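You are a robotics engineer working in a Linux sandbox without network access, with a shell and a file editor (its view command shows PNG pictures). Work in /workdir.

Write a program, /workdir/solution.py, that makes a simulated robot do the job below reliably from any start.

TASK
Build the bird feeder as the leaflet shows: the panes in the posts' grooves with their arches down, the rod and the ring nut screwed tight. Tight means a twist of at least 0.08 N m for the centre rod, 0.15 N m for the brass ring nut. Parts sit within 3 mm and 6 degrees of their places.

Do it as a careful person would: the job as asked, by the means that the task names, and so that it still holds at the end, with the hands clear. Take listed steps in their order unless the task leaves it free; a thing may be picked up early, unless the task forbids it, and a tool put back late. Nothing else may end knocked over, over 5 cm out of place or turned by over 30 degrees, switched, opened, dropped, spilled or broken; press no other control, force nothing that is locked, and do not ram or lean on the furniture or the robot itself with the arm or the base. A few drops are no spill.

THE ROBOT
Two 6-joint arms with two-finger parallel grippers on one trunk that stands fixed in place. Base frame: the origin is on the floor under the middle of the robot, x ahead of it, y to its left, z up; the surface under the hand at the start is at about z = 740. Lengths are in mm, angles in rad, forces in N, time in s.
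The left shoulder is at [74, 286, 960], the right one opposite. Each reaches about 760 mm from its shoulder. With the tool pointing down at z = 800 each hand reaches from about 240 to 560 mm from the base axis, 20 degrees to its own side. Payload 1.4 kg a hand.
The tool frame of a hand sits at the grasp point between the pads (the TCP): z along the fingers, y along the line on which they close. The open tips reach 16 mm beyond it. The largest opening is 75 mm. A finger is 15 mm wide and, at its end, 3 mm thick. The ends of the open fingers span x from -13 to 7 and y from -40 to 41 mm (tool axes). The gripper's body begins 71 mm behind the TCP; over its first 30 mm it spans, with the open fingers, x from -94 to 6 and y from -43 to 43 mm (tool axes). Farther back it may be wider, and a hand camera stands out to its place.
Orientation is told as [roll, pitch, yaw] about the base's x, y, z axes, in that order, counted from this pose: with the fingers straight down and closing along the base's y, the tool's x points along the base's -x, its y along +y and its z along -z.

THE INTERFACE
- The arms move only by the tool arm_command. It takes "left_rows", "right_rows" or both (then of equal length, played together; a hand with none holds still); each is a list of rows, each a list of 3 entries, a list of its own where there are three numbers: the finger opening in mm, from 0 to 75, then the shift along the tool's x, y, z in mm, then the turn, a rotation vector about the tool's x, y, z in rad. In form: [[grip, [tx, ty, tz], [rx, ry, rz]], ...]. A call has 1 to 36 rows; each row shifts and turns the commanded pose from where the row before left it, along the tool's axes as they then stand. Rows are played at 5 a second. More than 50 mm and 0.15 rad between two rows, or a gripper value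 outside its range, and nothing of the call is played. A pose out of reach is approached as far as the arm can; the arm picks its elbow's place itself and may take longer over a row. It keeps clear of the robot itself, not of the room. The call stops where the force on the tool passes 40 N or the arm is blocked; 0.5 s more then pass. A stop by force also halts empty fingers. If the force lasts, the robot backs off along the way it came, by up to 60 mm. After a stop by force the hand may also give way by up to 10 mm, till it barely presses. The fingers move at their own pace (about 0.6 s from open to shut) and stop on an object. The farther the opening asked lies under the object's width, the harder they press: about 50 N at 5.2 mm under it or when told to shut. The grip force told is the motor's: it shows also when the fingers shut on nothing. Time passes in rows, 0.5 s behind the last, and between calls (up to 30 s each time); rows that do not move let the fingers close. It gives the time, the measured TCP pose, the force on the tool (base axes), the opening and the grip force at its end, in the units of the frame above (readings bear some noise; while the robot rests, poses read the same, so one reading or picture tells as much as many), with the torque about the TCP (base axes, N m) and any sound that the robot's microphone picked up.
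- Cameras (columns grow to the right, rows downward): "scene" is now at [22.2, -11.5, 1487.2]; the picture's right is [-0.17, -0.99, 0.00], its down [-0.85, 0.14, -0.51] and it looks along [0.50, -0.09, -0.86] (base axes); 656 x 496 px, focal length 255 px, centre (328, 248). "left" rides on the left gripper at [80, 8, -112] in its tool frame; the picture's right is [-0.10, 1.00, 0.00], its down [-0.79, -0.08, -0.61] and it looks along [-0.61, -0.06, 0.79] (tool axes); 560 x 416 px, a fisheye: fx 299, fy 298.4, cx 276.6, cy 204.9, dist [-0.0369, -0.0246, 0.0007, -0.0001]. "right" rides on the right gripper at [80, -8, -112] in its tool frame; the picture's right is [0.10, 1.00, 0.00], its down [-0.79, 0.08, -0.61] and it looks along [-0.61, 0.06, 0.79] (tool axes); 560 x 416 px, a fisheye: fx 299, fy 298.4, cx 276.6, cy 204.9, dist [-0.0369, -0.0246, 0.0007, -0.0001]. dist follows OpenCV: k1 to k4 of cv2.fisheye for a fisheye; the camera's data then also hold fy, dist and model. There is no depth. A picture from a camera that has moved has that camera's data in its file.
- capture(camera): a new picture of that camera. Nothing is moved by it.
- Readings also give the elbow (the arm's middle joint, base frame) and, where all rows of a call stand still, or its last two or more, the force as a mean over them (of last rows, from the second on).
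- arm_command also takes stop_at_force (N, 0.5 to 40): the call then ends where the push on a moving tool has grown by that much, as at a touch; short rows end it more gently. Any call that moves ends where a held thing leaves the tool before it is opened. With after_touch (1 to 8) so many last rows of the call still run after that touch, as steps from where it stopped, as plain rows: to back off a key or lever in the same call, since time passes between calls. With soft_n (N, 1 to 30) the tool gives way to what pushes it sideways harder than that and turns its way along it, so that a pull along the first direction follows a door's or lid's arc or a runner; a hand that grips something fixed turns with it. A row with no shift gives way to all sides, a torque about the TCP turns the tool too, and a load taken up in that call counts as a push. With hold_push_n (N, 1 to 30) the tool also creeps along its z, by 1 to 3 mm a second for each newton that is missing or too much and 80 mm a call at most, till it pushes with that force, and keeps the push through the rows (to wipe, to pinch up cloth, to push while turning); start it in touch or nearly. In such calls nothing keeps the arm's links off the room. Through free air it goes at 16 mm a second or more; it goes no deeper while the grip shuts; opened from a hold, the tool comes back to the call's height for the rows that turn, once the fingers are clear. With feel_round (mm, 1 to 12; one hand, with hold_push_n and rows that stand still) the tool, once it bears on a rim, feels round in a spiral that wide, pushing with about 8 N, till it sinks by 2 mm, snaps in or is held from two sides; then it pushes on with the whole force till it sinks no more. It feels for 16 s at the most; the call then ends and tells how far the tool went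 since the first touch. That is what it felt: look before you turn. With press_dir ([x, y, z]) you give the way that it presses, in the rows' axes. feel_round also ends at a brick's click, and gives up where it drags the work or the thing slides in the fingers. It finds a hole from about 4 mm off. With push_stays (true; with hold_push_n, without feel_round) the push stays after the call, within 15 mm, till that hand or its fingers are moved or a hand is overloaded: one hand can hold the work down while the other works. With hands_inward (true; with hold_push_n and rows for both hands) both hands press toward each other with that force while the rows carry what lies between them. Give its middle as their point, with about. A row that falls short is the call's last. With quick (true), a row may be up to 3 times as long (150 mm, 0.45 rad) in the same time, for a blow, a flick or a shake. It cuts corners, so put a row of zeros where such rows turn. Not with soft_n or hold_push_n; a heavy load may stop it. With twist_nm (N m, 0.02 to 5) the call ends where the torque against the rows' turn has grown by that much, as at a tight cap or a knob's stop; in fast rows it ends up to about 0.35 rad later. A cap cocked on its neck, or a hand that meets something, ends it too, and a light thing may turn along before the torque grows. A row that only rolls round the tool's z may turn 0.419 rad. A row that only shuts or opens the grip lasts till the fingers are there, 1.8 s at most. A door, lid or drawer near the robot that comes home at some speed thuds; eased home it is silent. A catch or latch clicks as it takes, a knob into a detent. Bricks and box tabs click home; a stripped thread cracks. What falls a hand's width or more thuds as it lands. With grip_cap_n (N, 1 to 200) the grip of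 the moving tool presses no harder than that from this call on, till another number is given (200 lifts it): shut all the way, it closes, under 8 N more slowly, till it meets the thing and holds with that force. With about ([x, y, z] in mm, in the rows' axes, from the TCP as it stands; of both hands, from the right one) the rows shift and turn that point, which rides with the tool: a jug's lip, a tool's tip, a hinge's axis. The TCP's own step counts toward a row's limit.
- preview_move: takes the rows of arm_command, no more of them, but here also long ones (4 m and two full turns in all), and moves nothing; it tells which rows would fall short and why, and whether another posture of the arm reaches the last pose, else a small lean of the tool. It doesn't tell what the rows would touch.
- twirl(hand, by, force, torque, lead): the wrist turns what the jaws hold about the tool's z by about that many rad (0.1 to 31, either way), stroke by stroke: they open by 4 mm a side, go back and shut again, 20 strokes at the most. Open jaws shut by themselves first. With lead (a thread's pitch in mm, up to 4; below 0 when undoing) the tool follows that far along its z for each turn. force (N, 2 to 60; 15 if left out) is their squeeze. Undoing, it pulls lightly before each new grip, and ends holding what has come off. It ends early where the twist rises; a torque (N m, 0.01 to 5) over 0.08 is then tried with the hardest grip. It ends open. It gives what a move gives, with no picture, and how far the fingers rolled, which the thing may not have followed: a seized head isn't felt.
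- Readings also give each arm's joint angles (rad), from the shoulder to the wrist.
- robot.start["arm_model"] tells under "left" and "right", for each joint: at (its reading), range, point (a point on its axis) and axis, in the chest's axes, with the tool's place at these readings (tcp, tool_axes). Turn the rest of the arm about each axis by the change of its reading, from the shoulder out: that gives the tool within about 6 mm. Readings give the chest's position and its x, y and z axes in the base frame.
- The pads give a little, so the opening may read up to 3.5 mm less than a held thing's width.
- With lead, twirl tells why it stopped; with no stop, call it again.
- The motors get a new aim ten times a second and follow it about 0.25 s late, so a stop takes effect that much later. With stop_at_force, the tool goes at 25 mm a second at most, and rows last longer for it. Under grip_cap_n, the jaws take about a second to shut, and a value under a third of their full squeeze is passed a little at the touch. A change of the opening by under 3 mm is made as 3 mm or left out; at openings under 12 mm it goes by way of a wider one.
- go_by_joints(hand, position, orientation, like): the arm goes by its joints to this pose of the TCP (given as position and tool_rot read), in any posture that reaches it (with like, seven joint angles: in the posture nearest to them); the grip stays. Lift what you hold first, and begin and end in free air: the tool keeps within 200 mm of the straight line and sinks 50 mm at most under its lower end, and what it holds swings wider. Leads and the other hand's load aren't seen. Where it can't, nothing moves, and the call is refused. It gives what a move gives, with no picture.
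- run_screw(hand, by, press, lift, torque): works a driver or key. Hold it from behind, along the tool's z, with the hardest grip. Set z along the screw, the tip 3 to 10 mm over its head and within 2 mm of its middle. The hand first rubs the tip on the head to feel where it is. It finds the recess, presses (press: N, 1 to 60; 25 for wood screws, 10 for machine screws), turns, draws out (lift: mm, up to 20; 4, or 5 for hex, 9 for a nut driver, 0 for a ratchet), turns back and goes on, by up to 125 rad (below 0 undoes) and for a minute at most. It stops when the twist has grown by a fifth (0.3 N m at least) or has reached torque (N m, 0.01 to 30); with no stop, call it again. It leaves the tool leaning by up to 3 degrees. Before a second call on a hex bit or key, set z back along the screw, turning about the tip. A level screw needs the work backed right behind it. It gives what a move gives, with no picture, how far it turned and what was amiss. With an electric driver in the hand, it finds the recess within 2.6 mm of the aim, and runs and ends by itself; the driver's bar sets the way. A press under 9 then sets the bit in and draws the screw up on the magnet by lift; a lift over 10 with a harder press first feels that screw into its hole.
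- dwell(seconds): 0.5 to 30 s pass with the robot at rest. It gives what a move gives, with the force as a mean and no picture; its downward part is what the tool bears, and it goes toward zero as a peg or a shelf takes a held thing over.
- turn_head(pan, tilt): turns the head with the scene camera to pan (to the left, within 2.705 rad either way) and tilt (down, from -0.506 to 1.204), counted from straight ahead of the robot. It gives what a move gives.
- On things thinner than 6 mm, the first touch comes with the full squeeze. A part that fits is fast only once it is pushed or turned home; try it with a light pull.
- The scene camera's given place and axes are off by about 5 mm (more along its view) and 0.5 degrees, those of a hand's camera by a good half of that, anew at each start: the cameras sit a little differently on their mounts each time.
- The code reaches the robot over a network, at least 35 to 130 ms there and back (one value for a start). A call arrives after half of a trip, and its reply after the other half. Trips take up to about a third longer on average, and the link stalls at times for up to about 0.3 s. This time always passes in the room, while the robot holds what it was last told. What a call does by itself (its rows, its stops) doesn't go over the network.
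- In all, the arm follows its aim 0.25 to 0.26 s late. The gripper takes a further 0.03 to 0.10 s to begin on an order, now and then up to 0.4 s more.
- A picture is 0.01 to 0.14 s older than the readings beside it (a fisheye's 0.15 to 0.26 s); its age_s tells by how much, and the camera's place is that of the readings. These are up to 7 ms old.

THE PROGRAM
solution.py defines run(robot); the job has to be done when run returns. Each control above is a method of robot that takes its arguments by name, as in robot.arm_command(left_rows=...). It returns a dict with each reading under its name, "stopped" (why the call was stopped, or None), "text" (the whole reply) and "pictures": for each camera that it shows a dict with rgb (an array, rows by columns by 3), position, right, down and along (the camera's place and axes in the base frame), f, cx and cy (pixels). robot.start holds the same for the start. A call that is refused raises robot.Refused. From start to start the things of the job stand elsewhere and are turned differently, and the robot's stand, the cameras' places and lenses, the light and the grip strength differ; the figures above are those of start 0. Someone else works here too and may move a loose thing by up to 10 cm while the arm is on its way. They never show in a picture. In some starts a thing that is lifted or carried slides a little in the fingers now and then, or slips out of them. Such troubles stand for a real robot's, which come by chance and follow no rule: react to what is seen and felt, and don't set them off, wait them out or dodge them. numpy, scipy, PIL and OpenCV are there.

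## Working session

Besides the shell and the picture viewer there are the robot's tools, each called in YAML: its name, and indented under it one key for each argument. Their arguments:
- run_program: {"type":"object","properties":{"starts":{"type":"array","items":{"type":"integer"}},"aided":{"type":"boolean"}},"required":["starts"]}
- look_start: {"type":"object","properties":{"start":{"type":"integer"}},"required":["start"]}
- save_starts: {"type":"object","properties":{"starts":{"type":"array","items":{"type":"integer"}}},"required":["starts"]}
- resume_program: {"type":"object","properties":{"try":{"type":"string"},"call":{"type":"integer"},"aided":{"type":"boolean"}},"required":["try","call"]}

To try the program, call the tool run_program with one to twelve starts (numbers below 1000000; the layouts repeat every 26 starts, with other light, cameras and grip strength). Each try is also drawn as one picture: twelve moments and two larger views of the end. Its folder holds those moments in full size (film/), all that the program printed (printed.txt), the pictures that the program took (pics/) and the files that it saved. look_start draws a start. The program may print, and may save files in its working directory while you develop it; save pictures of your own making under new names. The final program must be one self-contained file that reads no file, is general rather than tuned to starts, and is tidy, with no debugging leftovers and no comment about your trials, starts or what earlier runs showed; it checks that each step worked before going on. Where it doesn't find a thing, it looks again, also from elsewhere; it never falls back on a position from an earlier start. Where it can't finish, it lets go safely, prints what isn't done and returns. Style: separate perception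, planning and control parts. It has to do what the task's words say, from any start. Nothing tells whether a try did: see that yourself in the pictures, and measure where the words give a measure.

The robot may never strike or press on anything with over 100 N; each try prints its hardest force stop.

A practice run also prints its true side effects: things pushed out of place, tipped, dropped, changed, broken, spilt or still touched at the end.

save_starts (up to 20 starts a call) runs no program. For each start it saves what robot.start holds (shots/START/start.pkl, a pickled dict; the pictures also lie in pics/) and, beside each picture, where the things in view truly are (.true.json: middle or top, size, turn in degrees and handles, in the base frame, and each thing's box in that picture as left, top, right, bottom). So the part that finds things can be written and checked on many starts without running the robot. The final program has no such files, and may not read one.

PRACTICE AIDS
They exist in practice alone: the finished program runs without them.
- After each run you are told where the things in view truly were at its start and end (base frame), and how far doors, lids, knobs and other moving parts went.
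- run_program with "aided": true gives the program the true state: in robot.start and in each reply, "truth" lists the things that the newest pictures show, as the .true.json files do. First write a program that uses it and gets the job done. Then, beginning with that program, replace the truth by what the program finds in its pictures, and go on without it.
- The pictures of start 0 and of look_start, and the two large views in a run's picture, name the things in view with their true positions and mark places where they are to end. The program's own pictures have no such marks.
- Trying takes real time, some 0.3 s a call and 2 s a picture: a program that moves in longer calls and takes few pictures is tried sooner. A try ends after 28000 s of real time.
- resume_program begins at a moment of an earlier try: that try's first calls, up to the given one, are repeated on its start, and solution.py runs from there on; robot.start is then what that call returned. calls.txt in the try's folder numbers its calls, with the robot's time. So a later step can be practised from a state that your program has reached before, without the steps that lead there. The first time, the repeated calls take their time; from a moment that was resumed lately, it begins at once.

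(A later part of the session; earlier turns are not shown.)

```bash
cd /workdir; cat src/o_fit.py; cat tmp/dev.py tmp/x6.py tmp/x5.py
```

```text
# ======================================================================================================================
# Control: fitting and screwing
# ======================================================================================================================

class Fitter:
    """Puts the thing that an arm holds into a seat, while the other hand's camera watches from the side.

    goal is the thing's pose in the seat, in the base's frame.
    """

    HOVER, MOST_BIAS = 2.5, vec(8, 8, 8, 0.04, 0.04, 0.04)
    RISES, WIND_UPS = (5, 12, 18, 18, 13, 8, 4, 1.5, 0), (0, 0, 1, 0.5, 0, 0, 0, 0, 0)
    TRIES = [(0, 0), (0, 0), (0, 1), (0, -1), (1, 0), (-1, 0)]
    JOSTLE, UNSEATED = vec(0.4, 0.4, 0, 0.001, 0.001, 0.03), vec(3, 3, 5, 0.08, 0.08, 0.08)

    def __init__(self, hands, arm, seat, goal):
        self.hands, self.world, self.driver = hands, hands.world, hands.driver
        self.arm, self.onlookers, self.thing, self.kind = arm, [arm], arm.held, arm.held.kind
        self.seat, self.goal, self.bias = seat, goal, np.zeros(6)
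        self.mates = [mate for mate in self.world.of_kind(self.kind.mate)
                      if mate.seat is not None and norm((mate.seat - goal)[:2, 3]) < 70]

    def place(self, height):
        """Where the thing should be at some height over its seat, given how its mates stand."""
        t = self.goal @ shift(0, 0, height)
        if not self.mates:
            return t
        drawn = np.array([mate.seat[:3, 3] - t[:3, 3] for mate in self.mates]) * (1, 1, 0)
        moves = np.array([(mate.t - mate.seat) @ (0, 0, min(t[2, 3] - FLOOR, mate.shape.high[2]), 1)
                          for mate in self.mates])[:, :3] * (1, 1, 0)
        return moved_by(spun(t, t[:3, 3], cross(drawn, moves)[:, 2].sum() / ((drawn ** 2).sum() + 1)), moves.mean(0))

    def tool(self, height):
        return self.world.base.world() @ self.place(height) @ step(self.bias) @ inv(self.thing.t)

    def height(self):
        return relative(self.thing, self.world.base)[2, 3] - self.goal[2, 3]

    def error(self, height):
        return offset(self.place(height), relative(self.thing, self.world.base))

    def miss(self, height, aside):
        """How far the thing is off its line, in units of its play."""
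        error = self.error(height)
        across = np.abs(error[:2] - aside) + (0, self.kind.span * abs(error[5]))
        return max((across / self.kind.play).max(), abs(error[2]) / 1.5)

    def take_in(self, view):
        if self.arm.held:
            self.world.measure_held(view, self.thing)
        for mate in self.mates:
            self.world.measure(view, mate)

    def sight(self):
        for arm in self.onlookers:
            self.take_in(self.hands.glance(arm)[0])

    def post_witness(self):
        """Sets the other hand's camera, if there is room, where it sees best what the hand's own sees worst."""
        world, arm, witness = self.world, self.arm, self.world.other(self.arm)
        entry = carry(world.base.world() @ self.goal, Z * (self.kind.catches[0] + self.kind.shape.low[2]))
        own = unit((entry - arm.camera.world()[:3, 3]) * (1, 1, 0) - 100 * arm.tool.world()[:3, 0] * (1, 1, 0))
        low = self.tool(self.kind.fall)
        lowered = [node for tool in (low, low @ shift(0, 0, -BACK_OFF)) for node in
                   arm_nodes(arm, arm.inverse(tool)[0], 60)]

        def wish(postures, sight):
            return travel(postures, witness.q) / 3000 + 1.5 * (sight @ own) ** 2 + 1.5 * np.abs(sight[:, 2] + 0.35)

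        ignoring = [self.thing, world.base] + self.mates
        for point, more in ((entry, []), (entry + 20 * Z, arm.fingers)):
            with contextlib.suppress(Trouble):
                distance = 170 + 0.5 * self.thing.shape.radius
                self.take_in(self.hands.look_at(witness, point, distance, ignoring + more, wish, lowered)[0])
                self.onlookers.append(witness)
                return
        self.hands.park(witness)

    def approach(self):
        self.hands.make_room(self.arm)
        postures, margins = self.arm.inverse([self.tool(self.kind.entry + LIFT * share) for share in (2.5, 2, 1.5, 1)])
        if margins[-1] < 0:
            raise Trouble("the seat is out of the %s arm's reach" % self.arm.name)
        self.driver.go(self.arm, postures[np.argmax(margins >= min(margins[-1], 0.04))])
        self.take_in(self.hands.glance(self.arm)[0])
        self.world.estimate.doubt(self.thing, 0.2 * World.SLIP, axes=inv(self.thing.t))
        self.post_witness()

    def align(self, height, aside):
        """Comes down to a height again and again, till the readings and then the pictures show the thing on its line."""
        for count in range(9):
            self.driver.sink(self.arm, [self.tool(height + rise) for rise in self.RISES], self.WIND_UPS)
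            if self.miss(height, aside) < 1 + 0.1 * count or count % 4 == 3:
                self.sight()
                if self.miss(height, aside) < 1.1 + 0.1 * count:
                    return
            error = self.error(height) - np.r_[aside, 0, 0, 0, 0]
            self.bias = np.clip(self.bias - (0.9 if count == 0 else 0.6) * error, -self.MOST_BIAS, self.MOST_BIAS)
        if self.miss(height, aside) > 4:
            raise Trouble("the %s doesn't come onto its line" % self.thing.name)

    def probe(self, catch):
        """Goes on down in short steps; tells whether the thing got past a height at which it may catch."""
        for depth in (1.5, 4.0) if self.kind.thread else (1.5, 4.0, 6.5):
            self.driver.sink(self.arm, [self.tool(catch - depth)])
            if self.height() > catch - depth + 2.6:
                return False
        return True

    def stir(self, catch, radius):
        """Slides the thing round in a small circle on what it has caught on; tells whether it then goes on down."""
        tool, middle = self.tool(catch - 4), self.thing.world()[:3, 3]
        swing = radius / max(self.kind.span, 30) if self.kind.span else 0.0
        tools = [moved_by(spun(tool, middle, swing * math.sin(2 * a)), radius * vec(math.cos(a), math.sin(a), 0))
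                 for a in np.linspace(0, 2 * PI, 13)]
        self.driver.follow(self.arm, self.arm.inverse([tool] + tools + [tool])[0], 1.5)
        self.driver.sink(self.arm, [self.tool(catch - 5)])
        return self.height() < catch - 2

    def get_past(self, catch):
        """Goes down past a height at which the thing may catch; tells whether it did."""
        if self.height() > catch + self.HOVER + 4:
            self.descend(catch + self.HOVER)
        return self.probe(catch) or (self.kind.mate is not POST and any(self.stir(catch, r) for r in (1.0, 1.8, 2.6)))

    def descend(self, height):
        """Goes down the line to a height, minding how far the thing is off it."""
        while self.height() > height + 1:
            before = self.height()
            goal = max(height, before - 30)
            self.driver.sink(self.arm, [self.tool(h) for h in np.linspace(before, goal, int((before - goal) / 6) + 2)[1:]])
            if self.height() > goal + 4:
                raise Trouble("the %s sticks on its way down" % self.thing.name)
            self.bias[:2] -= np.clip(0.6 * self.error(goal)[:2], -1, 1)
            if goal == height:
                return

    def run_in_grooves(self):
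        """Rocks a pane that has just entered, so that both posts take its edges, and sees halfway down that they did."""
        self.descend(POST_LENGTH - 10)
        tool, across = self.tool(POST_LENGTH - 10), self.thing.world()[:3, 1]
        self.driver.follow(self.arm, self.arm.inverse(moved_by(tool, np.outer((0, 2.2, -2.2, 1.5, -1.5, 0), across)))[0], 1.5)
        self.descend(45)
        views = [self.hands.glance(arm)[0] for arm in self.onlookers]
        for post in self.mates:
            axis = cross(Z, unit(post.t[:3, 3] - self.goal[:3, 3])) @ post.t[:3, :3]
            leaning = [post.t @ turn(axis * angle) for angle in (0.04, 0.06, 0.08)]
            if sum(self.world.rival(view, post, leaning)[0] for view in views) > 24:
                raise Trouble("the pane pushes a post aside")

    def lower(self):
        kind = self.kind
        self.descend(kind.hover + self.HOVER + self.RISES[0] + 10)
        for aside in self.TRIES:
            self.align(kind.hover + self.HOVER, 1.3 * kind.play * aside)
            if all(self.get_past(catch) for catch in kind.catches):
                if kind is PANE:
                    self.run_in_grooves()
                self.descend(kind.fall)
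                if not kind.fall:
                    self.driver.sink(self.arm, [self.tool(-2.5)])
                return
            self.world.estimate.doubt(self.thing, 0.05 * World.SLIP, axes=inv(self.thing.t))
            for mate in self.mates:
                self.world.estimate.doubt(mate, self.JOSTLE)
            self.driver.glide(self.arm, moved_by(self.arm.tool.world(), (kind.hover + 8 - self.height()) * Z), 8)
            self.sight()
        raise Trouble("the %s doesn't go in" % self.thing.name)

    def withdraw(self):
        """Takes the thing straight up and out again, if it is still held."""
        if self.arm.held:
            rise = max(self.kind.entry + LIFT - self.height(), 0)
            self.driver.glide(self.arm, moved_by(self.arm.tool.world(), rise * Z), 8)
            for mate in self.mates:
                self.world.estimate.doubt(mate, self.JOSTLE)
            if self.kind is ROD:
                self.sound()

    def sound(self):
        """Feels for the floor beside the stud with the rod's end, as pictures hardly show how far it has slid."""
        self.bias, aside = np.zeros(6), 18 * unit((self.arm.foot - self.thing.middle()) * (1, 1, 0))
        above = moved_by(self.tool(self.height() + LIFT), aside)
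        self.driver.glide(self.arm, moved_by(above, -aside), 8)
        self.driver.glide(self.arm, above, 8)
        for height in np.arange(self.height() - 4, -16, -4):
            self.driver.sink(self.arm, [moved_by(self.tool(height), aside)])
            if self.height() > height + 5:
                self.thing.t = self.thing.t @ shift(0, 0, -self.height())
                break
        self.driver.glide(self.arm, above, 8)

    def views(self):
        """Yields views of the thing: from where the cameras are, then from other sides."""
        for arm in self.onlookers[::-1]:
            yield self.hands.glance(arm)[0]
        with contextlib.suppress(Trouble):
            for view, _ in self.hands.look_round(self.arm, self.thing, [150 + self.kind.shape.radius] * 2):
                yield view

    def leave(self):
        """Lets go and sees whether the thing has come to sit in its seat."""
        world, thing, votes = self.world, self.thing, []
        self.arm.held = None
        world.stand(thing, world.base, self.goal, self.kind.entry, 0.008)
        self.hands.let_go(self.arm, self.arm.gap + 1)
        world.estimate.doubt(world.base, (0.4, 0.4, 0, 0, 0, 0.003))
        for mate in self.mates:
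            world.estimate.doubt(mate, self.JOSTLE)
        for view in self.views():
            too_high = world.rival(view, thing, moved_by(thing.t, np.outer((4, 7, 10), Z)))[0] > 15
            votes.append(-1 if too_high else int(world.measure(view, thing, 0.4)))
            self.take_in(view)
            if len(votes) >= len(self.onlookers) and sum(votes) > 0:
                break
        else:
            world.estimate.doubt(thing, self.UNSEATED)
            self.hands.find(thing, self.arm)
        if not world.sits(thing, self.seat):
            raise Trouble("the %s doesn't sit in its place" % thing.name)
        thing.seat = self.seat


class Screwer:
    """Screws a thing tight that a fitter has set on its thread; the fingers' squeeze limits the twist."""

    PITCH, PUSH = 1.1, vec(0, 0, -4)

    def __init__(self, hands, thing):
        self.hands, self.world, self.driver = hands, hands.world, hands.driver
        self.thing, self.thread, self.seat = thing, thing.kind.thread, SEATS[thing.kind][0]

    def on_thread(self):
        way, lean = self.world.misfit(self.thing, self.seat)
        return not self.world.holder(self.thing) and norm(way[:2]) < 5 and way[2] < self.thing.kind.entry and lean < 0.1

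    def start(self, t):
        """Makes a first stroke with the hold that brought the thing to pose t on the base, and lets go."""
        thing, world = self.thing, self.world
        arm = world.holder(thing)
        with contextlib.suppress(Trouble):
            self.hands.park(world.other(arm))
        tool = world.base.world() @ t @ inv(thing.t)
        postures = plan_stroke(room_for(world, arm), arm, thing, tool, arm.gap + LEAVE_GAP)
        self.driver.follow(arm, postures, 30, self.PUSH)
        self.driver.follow(arm, postures[[-1, -1]], 30)
        t = relative(thing, world.base)
        arm.held = None
        world.stand(thing, world.base, flat(0, 0, t[2, 3], yaw_of(t)), thing.kind.entry, 0.004)
        self.hands.let_go(arm, arm.gap + 1, TAKE_GAP)

    def centre(self, hold):
        """Sets the open fingers round the thing, after a look at it."""
        arm, thing = hold.arm, self.thing
        self.world.measure(self.hands.glance(arm)[0], thing)
        tool = moved_by(self.world.base.world() @ hold.grasp, (thing.t[2, 3] * Z))
        if norm((arm.tool.world() - tool)[:3, 3]) > 2:
            self.driver.glide_freely(arm, tool, 10)
        return tool

    def stroke(self, hold, postures):
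        """Turns the thing once and goes back; gives the twist that the wrist is relieved of as the fingers open.

        It shows both in the torque reading and in how far the wrist springs forward.
        """
        arm, driver = hold.arm, self.driver
        driver.grip(arm, 0)
        if abs(arm.gap - hold.width) > 4:
            self.hands.let_go(arm, hold.width, TURN_GAP)
            raise Trouble("the fingers shut to %.0f mm on the %s" % (arm.gap, self.thing.name))
        driver.follow(arm, postures, 49)
        wound, before = driver.twist(arm), arm.reading
        driver.grip(arm, hold.width + TURN_GAP)
        twist = (wound - driver.twist(arm) + offset(before, arm.reading)[5] * arm.STIFFNESS[5]) / 2
        driver.follow(arm, postures[::-1], 49)
        return twist

    def tight(self, twists):
        """Whether the thing is down and the last strokes' twist is enough; a mean of few readings has to be higher."""
        firm = any(len(twists) >= n and np.mean(twists[-n:]) > self.thread.twist + extra for n, extra in ((3, 0.03), (7, 0.01)))
        return firm and self.thing.t[2, 3] < self.seat[2, 3] + 1

    def tighten(self):
        world, thing = self.world, self.thing
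        hold = plan_screwing(world, thing)
        hold.grasp = turn(Z * yaw_of(thing.t)) @ hold.grasp
        arm, twists, turned = hold.arm, [], 0.0
        self.hands.make_room(arm)
        self.driver.grips[arm] = hold.width + TURN_GAP
        self.driver.go(arm, posture_for(arm, backed_off(arm, world.base.world() @ shift(*thing.t[:3, 3]) @ hold.grasp)))
        while not self.tight(twists):
            if turned > 85:
                self.hands.let_go(arm, hold.width, TURN_GAP)
                raise Trouble("the %s doesn't get tight" % thing.name)
            postures = plan_stroke(room_for(world, arm, [thing]), arm, thing, self.centre(hold), hold.width + TURN_GAP)
            twists.append(self.stroke(hold, postures))
            angle = STROKE_STEP * (len(postures) - 1)
            turned += angle
            height = max(thing.t[2, 3] - self.PITCH * angle / (2 * PI), self.seat[2, 3])
            thing.t = flat(*thing.t[:2, 3], height, yaw_of(thing.t) - angle)
            world.estimate.doubt(thing, (0, 0, 0.3, 0, 0, 0.2))
        self.hands.let_go(arm, hold.width, TURN_GAP)
        thing.seat = self.seat
# ---- development tail: logging, overlays, checkpoints
import traceback,json,sys
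LOG=open('dev.txt','w'); DEPTH=[0]; REC=[None]
def log(*a):
    r=REC[0]; print(f'{r.n:4d} {r.t:6.1f}',' '*DEPTH[0],*a,file=LOG,flush=True)
def short(x):
    if isinstance(x,(Arm,Thing,Kind)): return x.name
    if isinstance(x,Hold): return f'{x.arm.name}{x.grasp[:3,3].round()}z{x.grasp[:3,2].round(2)}'
    if isinstance(x,np.ndarray): return str(x[:3,3].round(1)) if x.shape==(4,4) else str(x.round(2)) if x.size<=6 else f'<{len(x)}>'
    if isinstance(x,(float,np.floating)): return f'{x:.2f}'
    if isinstance(x,(tuple,list)): return '('+','.join(map(short,x))+')'
    if isinstance(x,(int,str,bool,np.bool_,type(None))): return str(x)
    return '.'
def traced(cls,name,after=None):
    f=getattr(cls,name)
    def g(self,*a,**k):
        log(name,*map(short,a)); DEPTH[0]+=1
        try: r=f(self,*a,**k)
        except Trouble as e:
            if not getattr(e,'told',0): log('TROUBLE',e); e.told=1
            raise
        finally: DEPTH[0]-=1
        if after: after(self,r,*a)
        return r
    setattr(cls,name,g)
os.makedirs('dv',exist_ok=True)
def flush_view():
    if not CUR: return
    im,n=CUR.pop(); cv2.imwrite(f'dv/{n:04d}.jpg',im,[cv2.IMWRITE_JPEG_QUALITY,88])
CUR=[]
_look=Driver.look
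def look(self,name):
    flush_view(); v=_look(self,name); im=cv2.resize(v.rgb.astype(np.uint8)[:,:,::-1],None,fx=1.5,fy=1.5,interpolation=cv2.INTER_CUBIC); CUR.append((im,REC[0].n)); return v
Driver.look=look
_try=World.try_fit
def try_fit(self,view,thing,extra=0.,start=None):
    r=_try(self,view,thing,extra,start)
    if REC[0].n and not QUIET:
        old=thing.t; d=r.result[3]; thing.t=old@step(d); tr=Trace(view,thing,self.blinds()); tr.search(2)
        if r.count>(40 if thing.kind.shape.colour=='wood' else 0):
            log(f' fit{"+" if np.ndim(extra) else ""} {thing.name} {"S" if view.node is self.head_camera else "L" if view.node is self.left.camera else "R"} n{r.count} sh{r.share:.2f}/{r.fair:.2f} su{r.surprise:.0f} d{d[:3].round(1)}{(d[3:]*1000).round()}')
        if CUR:
            for u,o in zip(tr.pixels,(np.abs(tr.misfit())<1)&(tr.strength>0)): cv2.circle(CUR[0][0],tuple(np.rint(((u+.5)*1.5-.5)*16).astype(int)),12,((0,255,0) if r.share>.45 else (0,255,255)) if o else (0,0,255),-1,cv2.LINE_AA,4)
        thing.t=old
    return r
World.try_fit=try_fit
QUIET=[]; _rival=World.rival
def rival(self,view,thing,poses):
    QUIET.append(1)
    try: r=_rival(self,view,thing,poses)
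    finally: QUIET.pop()
    if r[0]>5: log(' rival',thing.name,round(r[0]),offset(thing.t,r[1]).round(2))
    return r
World.rival=rival
def globs():
    g={}
    for k,v in globals().items():
        if isinstance(v,Kind): g[id(v)]=(k,); g[id(v.shape)]=(k,'shape')
    for k,v in SEATS.items():
        for i,s in enumerate(v): g[id(s)]=(g[id(k)][0],i)
    return g
def save(job,tag):
    g=globs(); g[id(job.driver.robot)]=('robot',)
    class P(pickle.Pickler):
        def persistent_id(s,o):
            if isinstance(o,type) and o.__module__==Job.__module__: return ('cls',o.__name__)
            return g.get(id(o))
    r=job.driver.reply; job.driver.reply=None
    with open(f'cp{REC[0].n:04d}.pkl','wb') as f: P(f).dump(job)
    job.driver.reply=r; log('CHECKPOINT',tag)
_insist=Job.insist
def insist(self,action,*a):
    _insist(self,action,*a); save(self,a[0].name if a else 'step')
Job.insist=insist
def upgrade(job):
    W=job.world; W.__dict__.setdefault('refuted',[]); W.plate.shape=plate_shape()
    for a in W.arms: a.__dict__.setdefault('pinch',a.gap)
    return job
def restore(path,robot):
    class U(pickle.Unpickler):
        def persistent_load(s,k):
            if k[0]=='robot': return robot
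            if k[0]=='cls': return globals()[k[1]]
            o=globals()[k[0]]
            return o if len(k)==1 else o.shape if k[1]=='shape' else SEATS[o][k[1]]
    return U(open(path,'rb')).load()
def st(arm,d): return f'{arm.name} tcp{arm.tool.world()[:3,3].round(1)} gap{arm.gap:.1f}'
def err(s): h=s.height(); e=s.error(h); return f'h {h:.1f} err{e[:2].round(2)}{(e[3:]*1000).round()} bias{s.bias[:3].round(1)}'
for n in 'search find close_on take hand_over rake put_down drag let_go'.split(): traced(Hands,n)
for n in 'approach align probe stir descend run_in_grooves sound leave'.split(): traced(Fitter,n,lambda s,r,*a: log(' ->',short(r),err(s)))
for n in 'start tighten'.split(): traced(Screwer,n)
_stroke=Screwer.stroke
def stroke(self,hold,postures):
    r=_stroke(self,hold,postures); log('stroke',len(postures),'twist',round(r,3),'base yaw',round(yaw_of(self.world.base.t),3),'z',round(self.thing.t[2,3]-self.seat[2,3],1)); return r
Screwer.stroke=stroke
for n in 'begin place_base bring install'.split(): traced(Job,n)
_glide=Driver.glide
def glide(self,arm,goal,*a,**k):
    _glide(self,arm,goal,*a,**k); t=arm.tool.world(); log(' glide off',(t[:3,3]-goal[:3,3]).round(1),(rotvec(t[:3,:3]@goal[:3,:3].T)*1000).round())
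Driver.glide=glide
_grip=Driver.grip
def grip(self,arm,*a,**k):
    M=self.reply and self.reply[arm.name+'_moment']; w=arm.tool.world(); _grip(self,arm,*a,**k); log(' grip',short(a),st(arm,self),'F',self.reply[arm.name+'_grip_force'],'M',M and M[2],self.reply[arm.name+'_moment'][2],'spring',round(-rotvec(arm.tool.world()[:3,:3]@w[:3,:3].T)[2]*10,2))
Driver.grip=grip
def start_job(robot):
    REC[0]=robot=Recorder(robot)
    if robot.start.get('time',0)>0 or 'arm_model' not in robot.start:
        path,n=open('/workdir/tmp/resume.txt').read().split(); robot.n=int(n)
        return upgrade(restore(f'/workdir/runs/{path}/cp{int(n):04d}.pkl',robot)),True
    return Job(robot),False
def run(robot):
    job,resumed=start_job(robot)
    try: script(job,resumed)
    except Exception:
        s=traceback.format_exc(); log(s); print(s.strip().splitlines()[-1],job.undone()[:1])
        try: save(job,'failed')
        except Exception: pass
    try: _insist(job,job.clear_hands)
    except Exception: s=traceback.format_exc(); log(s); print('clear:',s.strip().splitlines()[-1])
    flush_view(); r=REC[0]; print('calls',r.n,'sim',round(r.t),'wait',round(r.wait),'cpu',round(time.process_time()))
def script(job,resumed):
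    Job.TRIES=4
    if not resumed: return job.build()
    W,D,H=job.world,job.driver,job.hands
    try: job.insist(job.install,NUT)
    except Trouble as e: log('GAVE UP',e); save(job,'x')
    nut=W.of_kind(NUT)[0]
    hold=plan_screwing(W,nut); arm=hold.arm; H.make_room(arm)
    D.grips[arm]=45.
    D.go(arm,posture_for(arm,backed_off(arm,nut.world()@hold.grasp)))
    def ring():
        view=H.glance(arm)[0]; t0=nut.t.copy(); best=[]
        for a in np.arange(0,PI,.15):
            nut.t=t0@turn(Z*a); tr=Trace(view,nut,W.blinds()); tr.search(2); best.append((tr.share(1.5),a))
        nut.t=t0@turn(Z*max(best)[1]); W.estimate.doubt(nut,(0,0,0,0,0,.1)); W.measure(view,nut); log('ring yaw',round(yaw_of(nut.world())%PI,2),max(best)[0])
    ring()
    tool=nut.world()@turn(Z*yaw_of(inv(nut.world())@arm.tool.world()@inv(NUT.thread.grasp)))@NUT.thread.grasp
    D.glide_freely(arm,tool,10)
    def steps(tool,n,da):
        for i in range(1,n+1):
            goal=spun(tool,nut.world()[:3,3],-da*i); D.follow(arm,np.array([arm.inverse(spun(goal,nut.world()[:3,3],da))[0],arm.inverse(goal)[0]]),30)
            r=D.reply; log('step',i,'lag',round(rotvec(arm.tool.world()[:3,:3]@goal[:3,:3].T)[2],3),'M',r[arm.name+'_moment'][2],'F',r[arm.name+'_force'],'gap',arm.gap,[l for l in r['text'].split('\n') if 'sound' in l])
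            if r[arm.name+'_moment'][2]>.9: break
    D.grip(arm,0,200); steps(tool,8,.1); D.grip(arm,45); D.glide(arm,tool); ring()
    tools=[nut.world()@turn(Z*a)@from_above(33) for a in (0,PI)]
    tool=min(tools,key=lambda t:abs(rotvec(t[:3,:3]@tool[:3,:3].T)[2]+.8))
    D.glide(arm,tool); D.grip(arm,0,200); steps(tool,22,.04); D.grip(arm,45); ring(); H.let_go(arm,25,20)
def script(job,resumed):
    Job.TRIES=3
    if not resumed: return job.build()
    for kind in SEATS:
        while job.world.free_seats(kind): job.insist(job.install,kind)
    job.hands.search([])
```

```bash
cd /workdir; cat src/j_grasp.py; sed -n 1,110p src/i_route.py
```

```text
# ======================================================================================================================
# Planning: grasps
# ======================================================================================================================

BACK_OFF, TAKE_GAP, LEAVE_GAP, TURN_GAP, LIFT = 35.0, 12.0, 8.0, 22.0, 12.0
STROKE_STEP = 0.08


class Hold:
    """A way to hold a thing: the arm, the tool's pose in the thing's frame, and the width between the pads.

    The hand may come in with a slight lean, which the thing takes on as the fingers shut.
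    """

    def __init__(self, arm, grasp, width, lean=0.0):
        self.arm, self.grasp, self.width, self.lean = arm, grasp, width, turn(X * lean)

    def tool(self, thing, back=0.0):
        return thing.world() @ self.grasp @ self.lean @ shift(0, 0, -back)


def strain(room):
    """The cost of a posture that keeps so far from the limits."""
    return np.where(room > 0.03, 0.06 / np.maximum(room, 0.03), np.inf)


def tightness(clearance):
    return np.where(clearance > 0, 1 / (1 + np.maximum(clearance, 0) / 2), np.inf)


def still_room(world, without=()):
    """The obstacles that stay when the arms are out of the way."""
    nodes = [thing for thing in world.things if thing not in without and not world.holder(thing)]
    return Room(nodes + world.zones + [world.plate])


def grasp_costs(arm, room, kind, t, grasps, gaps, rise, past_it=True):
    """The cost of each grasp for taking or leaving a thing at pose t, from where it is lifted by rise.

    The hand has to come in along its z with the given gap, clear of all else and, with past_it, of the thing.
    """
    tools, gaps = (t @ grasps).reshape(-1, 4, 4), np.broadcast_to(gaps, grasps.shape[:-2]).ravel()
    stages = [tools, tools @ shift(0, 0, -BACK_OFF), moved_by(tools, rise * Z)]
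    stages += [moved_by(tools, height * Z) for height in np.arange(35, rise - 10, 35)]
    postures, margins = arm.inverse(stages, 1)
    costs = strain(margins.min(0))
    with_thing = Room(room.nodes + [Node(t, None, kind.shape)]) if past_it else room
    for i, stage in enumerate(postures):
        rows = np.flatnonzero(np.isfinite(costs))
        if len(rows):
            cost = tightness((with_thing if i < 2 else room).clearance(arm, stage[rows], gaps[rows]))
            costs[rows] += cost if i == 0 else 0.3 * cost
    return costs.reshape(grasps.shape[:-2])


def all_grasps(kind):
    """A kind's grasps in each of its spins."""
    return kind.spins[:, None] @ kind.grasps


def take_costs(world, thing, without=()):
    """The cost of each of a thing's grasps for each arm, and the lean that they call for: none, if there is a choice."""
    kind, room, choices = thing.kind, still_room(world, (thing, *without)), []
    for lean in (0.0, 0.09, -0.09) if kind is PANE else (0.0,):
        costs = np.array([grasp_costs(arm, room, kind, thing.world(), all_grasps(kind) @ turn(X * lean),
                                      kind.widths + TAKE_GAP, thing.depth + LIFT) for arm in world.arms])
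        choices.append((costs + kind.costs + 5 * abs(lean), lean))
        if choices[0][0].min() < 2:
            break
    return min(choices, key=lambda choice: choice[0].min())


def seat_costs(world, arm, thing, seat, grasps, widths):
    """The cost of each of some grasps for putting a thing into a seat, in each of the spins that it may have there."""
    kind = thing.kind
    t = world.base.world() @ seat @ shift(0, 0, kind.fall)
    costs = grasp_costs(arm, still_room(world, [thing]), kind, t, kind.seat_spins[:, None] @ grasps,
                        widths + LEAVE_GAP, kind.entry - kind.fall + LIFT, False)
    if kind.thread:
        onward = np.maximum.accumulate([np.roll(costs, i, 0) for i in range(9)])
        costs = onward[2] + 0.25 * np.isinf(onward).sum(0)
    return costs


def cheapest(costs):
    return np.unravel_index(np.argmin(costs), np.shape(costs))


def plan_seating(world, arm, seats):
    """The cheapest of some seats for what an arm holds: (cost, seat, the thing's pose in it)."""
    thing = arm.held
    costs = [seat_costs(world, arm, thing, seat, inv(thing.t)[None], arm.gap)[:, 0] for seat in seats]
    i, spin = cheapest(costs)
    return costs[i][spin], seats[i], seats[i] @ thing.kind.seat_spins[spin]


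def seating_options(world, arm, thing, seats):
    """The cost of each of a kind's grasps for putting a thing in the best of some seats."""
    kind = thing.kind
    return np.min([seat_costs(world, arm, thing, seat, kind.grasps, kind.widths) for seat in seats], (0, 1))


def plan_stroke(room, arm, thing, tool, gap):
    """The postures that turn a tool clockwise round an upright thing, as far as it goes."""
    angles = np.arange(0, 3.5, STROKE_STEP)
    postures, margins = arm.inverse([spun(tool, thing.world()[:3, 3], -angle) for angle in angles])
    clear = room.clearance(arm, postures, gap)
    bad = (margins < 0.031) | (clear < min(1, clear[0] - 1)) | np.r_[False, np.abs(np.diff(postures, axis=0)).max(1) > 0.3]
    return postures[:max(bad.argmax(), 1)] if bad.any() else postures


def plan_screwing(world, thing):
    """The hold on a thing that stands on its thread from which the longest strokes can be made."""
    thread, room, choices = thing.kind.thread, still_room(world, [thing]), []
    for arm, spin in itertools.product(world.arms, spins(24)):
        tool = thing.world() @ spin @ thread.grasp
        postures = plan_stroke(room, arm, thing, tool, thread.width + TURN_GAP)
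        cost = 3 * strain(arm.room(postures)).max() + 5 * (arm.inverse(tool @ shift(0, 0, -BACK_OFF))[1] < 0.01)
        if len(postures) > 6 and np.isfinite(cost):
            choices.append((cost - len(postures), Hold(arm, spin @ thread.grasp, thread.width)))
    if not choices:
        raise Trouble("no way to turn the " + thing.name)
    return min(choices, key=first)[1]


def arm_nodes(arm, q, gap):
    """An arm's parts as they would stand in some posture."""
    frames = arm.frames(q[None])
    parts = hand_parts(arm, frames[6], gap) + [(arm.joints[i].shape, frames[i]) for i in (1, 2, 3)]
    return [Node(poses[0], None, shape) for shape, poses in parts]


def hands_apart(hold, taker, grasps, widths):
    """How far a second hand keeps from one that holds a thing, while the one comes in and the other leaves."""
    tools = np.array([hold.grasp, hold.grasp @ shift(0, 0, -BACK_OFF / 2)])
    parts = hand_parts(hold.arm, tools, [hold.width, hold.width + LEAVE_GAP])
    giver = Room([Node(t, None, shape) for shape, poses in parts for t in poses])
    return np.min([giver.gaps(shape, poses) for back in (0, BACK_OFF / 2)
                   for shape, poses in hand_parts(taker, grasps @ shift(0, 0, -back), widths + TAKE_GAP)], 0)


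def plan_hand_over(world, thing, hold, wishes, rng):
    """Where and how the other hand takes a thing over; wishes are the costs of the kind's grasps for it.

    Gives (cost, the giver's posture, the taker's hold), or None.
    """
    kind, giver, taker = thing.kind, hold.arm, world.other(hold.arm)
    spin, index = np.nonzero(np.broadcast_to(np.isfinite(wishes), all_grasps(kind).shape[:2]))
    if not len(index):
        return None
    grasps, widths = all_grasps(kind)[spin, index], kind.widths[index]
    costs = wishes[index] + kind.costs[index] + tightness(hands_apart(hold, taker, grasps, widths) - 2)
    costs += 1 + grasps[:, :3, 2] @ hold.grasp[:3, 2]
    best = np.argsort(costs)[:min(40, np.isfinite(costs).sum())]
    if not len(best):
        return None
    grasps, widths, costs = grasps[best], widths[best], costs[best]

    count = 500
    tools = np.tile(pose(), (count, 1, 1))
    tools[:, :3, 3] = rng.uniform((280, -220, 850), (580, 220, 1080), (count, 3))
    angles = rng.uniform((-2.0, 0.0, -2.0), (0.3, 1.7, 2.0), (count, 3)) * (giver.side, -1, 1)
    tools[:, :3, :3] = Rotation.from_euler("ZYZ", angles).as_matrix() @ TOOL_DOWN
    giving, margins = giver.inverse([tools, tools @ shift(0, 0, -BACK_OFF)], 1)
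    away = np.linalg.norm(tools[:, :2, 3] - world.base.world()[:2, 3], axis=1)
    own = strain(margins.min(0)) + np.clip((190 - away) / 100, 0, 1) + (tools[:, 2, 3] - 850) / 400
    room = still_room(world, [thing])
    rows = np.flatnonzero(np.isfinite(own))
    rows = rows[room.clearance(giver, giving[0, rows], hold.width, (kind.shape, inv(hold.grasp))) > 20]
    taken = (tools[rows] @ inv(hold.grasp))[:, None] @ grasps
    taking, margins = taker.inverse([taken, taken @ shift(0, 0, -BACK_OFF)], 1)
    total = own[rows, None] + costs + strain(margins.min(0))
    for i, j in zip(*np.unravel_index(np.argsort(total, None)[:min(60, np.isfinite(total).sum())], total.shape)):
        limbs = Room(arm_nodes(giver, giving[0, rows[i]], hold.width)[4:] + room.nodes)
        if limbs.clearance(taker, taking[:, i, j], widths[j] + TAKE_GAP).min() > 20:
            return total[i, j], giving[0, rows[i]], Hold(taker, grasps[j], widths[j])
    return None


def relay_options(world, arm, thing, wishes):
    """The cost of each of a kind's grasps for the other hand, if an arm is then to take the thing back as it wishes."""
    kind, costs = thing.kind, [np.full(len(wishes), np.inf)]
    for spin, i in itertools.product(kind.spins[::len(kind.spins) // 4 + 1], np.argsort(wishes + kind.costs)[:18:3]):
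        if np.isfinite(wishes[i]):
            hold = Hold(arm, spin @ kind.grasps[i], kind.widths[i])
            apart = hands_apart(hold, world.other(arm), kind.grasps, kind.widths)
            costs.append(wishes[i] + 1 + kind.grasps[:, :3, 2] @ hold.grasp[:3, 2] + tightness(apart - 4))
    return np.min(costs, 0)


def plan_take(world, thing, seats, rng):
    """How to take a thing: so that it can go straight to a seat, else by a hand-over, else anyhow. None if not at all."""
    kind = thing.kind
    takes, lean = take_costs(world, thing)

    def hold(choice):
        return Hold(world.arms[choice[0]], all_grasps(kind)[choice[1:]], kind.widths[choice[2]], lean)

    if not np.isfinite(takes).any():
        return None
    if seats:
        wishes = np.array([seating_options(world, arm, thing, seats) for arm in world.arms])
        direct = takes + wishes[:, None]
        if direct.min() < 4.5:
            return hold(cheapest(direct))
        choices = [(direct.min(), cheapest(direct))]
        onward = [relay_options(world, arm, thing, wish) for arm, wish in zip(world.arms, wishes)][::-1]
        varied = takes + rng.uniform(0, 0.5, takes.shape) + np.minimum(onward, 9)[:, None]
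        for choice in zip(*np.unravel_index(np.argsort(varied, None)[:min(6, np.isfinite(takes).sum())], takes.shape)):
            over = plan_hand_over(world, thing, hold(choice), wishes[1 - choice[0]], rng)
            if over:
                choices.append((takes[choice] + over[0], choice))
        if np.isfinite(min(choices, key=first)[0]):
            return hold(min(choices, key=first)[1])
        takes += np.where(np.isfinite(wishes.min(1)), 0, 2)[:, None, None]
    return hold(cheapest(takes))


def plan_pairing(world, things, seats):
    """The seat for the first of some like things, chosen so that all of them can be put in with the least trouble."""
    kind = things[0].kind
    takes = np.array([take_costs(world, thing, things[:i])[0].min(1) for i, thing in enumerate(things)])
    puts = np.array([[seating_options(world, arm, things[0], [seat]) for arm in world.arms] for seat in seats])
    direct = (takes[:, None] + puts).min((2, 3))
    handed = 4 + (takes.min(2)[:, None] + (puts + kind.costs).min(2)[:, ::-1]).min(2)
    costs = np.minimum(np.minimum(direct, handed), 15)
    order = min(itertools.permutations(range(len(seats)), len(things)), key=lambda way: costs[range(len(way)), way].sum())
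    return seats[order[0]]


def plan_spot(world, arm, keep_off, rng):
    """A free place on the table, in easy reach, where an arm can put down what it holds; keep_off is a Room."""
    thing, room = arm.held, still_room(world, [arm.held])
    brink = 25 + thing.shape.radius
    spots = rng.uniform((215, world.sides[0] + brink, -PI), (620, world.sides[1] - brink, PI), (3000, 3))
    rests = [rest @ spin for rest, _ in thing.kind.rests for spin in thing.kind.spins]
    rest = min(rests, key=lambda t: (t @ inv(thing.t))[2, 2].round(1))
    poses = np.array([flat(x, y, TABLE, yaw) for x, y, yaw in spots]) @ rest
    costs = strain(arm.inverse(poses @ inv(thing.t), 1)[1])
    poses, costs = poses[np.isfinite(costs)], costs[np.isfinite(costs)]
    costs += np.linalg.norm(poses[:, :2, 3] - thing.middle()[:2], axis=1) / 300
    costs += np.maximum(np.linalg.norm(poses[:, :2, 3] - arm.foot[:2], axis=1) - 380, 0) / 100
    free = np.minimum(room.gaps(thing.shape, poses), keep_off.gaps(thing.shape, poses))
    costs += np.where(free > 13, (Room.FAR - free) / 5, np.inf)
    for i in np.argsort(costs)[:min(200, np.isfinite(costs).sum())]:
        if grasp_costs(arm, room, thing.kind, poses[i], inv(thing.t)[None], arm.gap + 16, 40)[0] < 3:
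            return poses[i]
    raise Trouble("no free place for the " + thing.name)


def plan_rake(world, thing):
    """How shut fingers bear on a thing that can't be gripped and draw it nearer: the arm and the tool's two poses."""
    room, t, choices = still_room(world, [thing]), thing.world(), []
    points = carry(t, thing.shape.beads[:, :3])
    points = points[points[:, 2] > points[:, 2].max() - 2]
    for arm, tilt, side in itertools.product(world.arms, (0.5, 0.7, 0.9, 1.0, 1.1), SIDES):
        out = unit((thing.middle() - arm.foot) * (1, 1, 0))
        pulls = [rot(Z * angle) @ out * -length for angle in fan(1.2, 0.3) for length in (25, 45, 70, 100)]
        pulls = [pull for pull in pulls if room.gaps(thing.shape, moved_by(t, np.outer((0.3, 0.6, 1), pull))).min() > 8]
        if not pulls:
            continue
        pull = min(pulls, key=lambda way: way @ out + 0.3 * norm(way))
        leaning = pose((0, 0, 0), rot(Z * math.atan2(out[1], out[0])) @ rot(Y * -tilt) @ TOOL_DOWN @ rot(Z * side * PI / 2))
        tools = moved_by(leaning @ shift(-1, 0, -FINGERTIP[0][2]), points + 3 * out)
        postures, margins = arm.inverse([tools, moved_by(tools, pull), moved_by(tools, 25 * Z)], 2)
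        clear = np.min([room.clearance(arm, stage, 0) for stage in postures], 0)
        costs = strain(margins.min(0) + 0.025) / 3 + tightness(clear) + pull @ out / 50
        costs += np.abs(cross(points - thing.middle(), unit(pull))[:, 2]) / 20
        choices.append((costs.min(), arm, tools[costs.argmin()], moved_by(tools[costs.argmin()], pull)))
    if not choices or not np.isfinite(min(choices, key=first)[0]):
        raise Trouble("the %s is out of reach" % thing.name)
    return min(choices, key=first)[1:]


# ======================================================================================================================
# Planning: clearance, routes and places to look from
# ======================================================================================================================

class Trouble(Exception):
    """Something did not go as planned; the step has to be thought out anew."""


class Room:
    """The obstacles as they stand at one moment, over the table."""

    FAR = 25.0

    def __init__(self, nodes):
        self.nodes = nodes
        self.backs = inv_all(np.array([node.world() for node in nodes]))
        self.lows = np.array([node.shape.low for node in nodes])[:, None]
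        self.highs = np.array([node.shape.high for node in nodes])[:, None]

    def gaps(self, shape, poses):
        """How far a shape keeps from the obstacles at each of some poses, up to FAR."""
        middles = poses[:, :3, :3] @ shape.middle + poses[:, :3, 3]
        local = middles @ self.backs[:, :3, :3].transpose(0, 2, 1) + self.backs[:, None, :3, 3]
        near = np.linalg.norm(local - np.clip(local, self.lows, self.highs), axis=-1) < shape.radius + self.FAR
        least, beads = np.full(len(poses), self.FAR), shape.beads
        for m in np.flatnonzero(near.any(1)):
            rows = np.flatnonzero(near[m] & (least > -3))
            t = self.backs[m] @ poses[rows]
            points = beads[:, :3] @ t[:, :3, :3].transpose(0, 2, 1) + t[:, None, :3, 3]
            reach = self.FAR + beads[:, 3].max()
            row, bead = np.nonzero(((points > self.lows[m] - reach) & (points < self.highs[m] + reach)).all(-1))
            if len(row):
                np.minimum.at(least, rows[row], self.nodes[m].shape.distance(points[row, bead]) - beads[bead, 3])
        return least

    def gaps_over_table(self, shape, poses):
        heights = (poses[:, 2, :3] @ shape.corners.T).min(1) + poses[:, 2, 3] - TABLE
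        return np.minimum(heights - 1, self.gaps(shape, poses))

    def clearance(self, arm, postures, gap, load=None):
        """How far an arm keeps from everything in each posture; load is a held shape and its pose in the tool."""
        frames = arm.frames(postures)
        tool = frames[6]
        hand = hand_parts(arm, tool, gap) + ([(load[0], tool @ load[1])] if load else [])
        limbs = [(arm.joints[i].shape, frames[i]) for i in (1, 2, 3)]
        least = np.min([self.gaps_over_table(shape, poses) for shape, poses in hand + limbs], 0)
        upper_arm, back = Room([Node(pose(), None, arm.joints[1].shape)]), inv_all(frames[1])
        return np.min([least] + [upper_arm.gaps(shape, back @ poses) for shape, poses in hand], 0)


def hand_parts(arm, tools, gap):
    """The shapes of a hand and their poses, for an array of tool poses and one opening or one for each."""
    parts = [(arm.tool.shape, tools), (arm.case.shape, tools)]
    for finger, side in zip(arm.fingers, (1, -1)):
        poses = tools.copy()
        poses[:, :3, 3] += side * np.reshape(gap, (-1, 1)) / 2 * tools[:, :3, 1]
        parts.append((finger.shape, poses))
    return parts


def room_for(world, arm, without=()):
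    """What an arm has to keep clear of."""
    nodes = world.solids() + world.zones
    return Room([n for n in nodes if not n.hangs_on(arm.links[0]) and not any(n is other for other in without)])


def load_of(arm):
    return arm.held and (arm.held.shape, arm.held.t)


def travel(a, b):
    """A measure, in mm, of the way between postures."""
    return np.linalg.norm((a - b) * (380, 380, 380, 300, 300, 280), axis=-1)


def folded(arm, heading):
    """A posture with the hand drawn in, high up and pointing down."""
    return vec(-arm.side * heading, 0.0, 1.55, 1.35, PI / 2, 0.0)


def via_postures(arm, ends, rng):
    """Postures that may lead round obstacles between two others."""
    postures = []
    for q in ends:
        t = arm.forward(q)
        inward = unit((arm.foot - t[:3, 3]) * (1, 1, 0))
        ways = [Z, Z + 0.8 * inward, -t[:3, 2], inward + 0.3 * Z]
        poses = moved_by(t, [way * length for way in ways for length in (35, 90, 170)])
        raised, room = arm.inverse(poses, 2)
        postures += list(raised[room > 0.02]) + [folded(arm, -arm.side * q[0])]
        postures += [q - vec(0, back, 0, 0, 0, 0) for back in (0.2, 0.45)]
    blend = ends[0] + rng.uniform(-0.1, 1.1, (24, 1)) * (ends[1] - ends[0])
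    postures += list(blend + rng.normal((0, -0.35, 0, 0, 0, 0), (0.2, 0.2, 0.3, 0.3, 0.25, 0.4), (24, 6)))
    postures = np.array(postures)
    return postures[arm.room(postures) > 0.02]


def way_out(room, arm, q, gap, load):
    """A short, straight path from a posture to where there is more room, and the clearance along it."""
    t, paths = arm.forward(q), []
    for way in (Z, -t[:3, 2], Z + 0.6 * unit((arm.foot - t[:3, 3]) * (1, 1, 0))):
        postures = np.vstack([q, arm.inverse(moved_by(t, np.outer(np.arange(8, 130, 8), unit(way))), 3)[0]])
        clear, smooth = room.clearance(arm, postures, gap, load), np.r_[True, travel(postures[1:], postures[:-1]) < 60]
        good = smooth & (clear > min(clear[0] - 1.5, 8)) & (arm.room(postures) >= min(arm.room(q), 0.02))
        worth = np.where(np.logical_and.accumulate(good), np.minimum(clear, 19) - 0.15 * np.arange(len(clear)), -np.inf)
        paths.append((worth.max(), postures[:worth.argmax() + 1], clear[:worth.argmax() + 1]))
    return max(paths, key=first)[1:]
```

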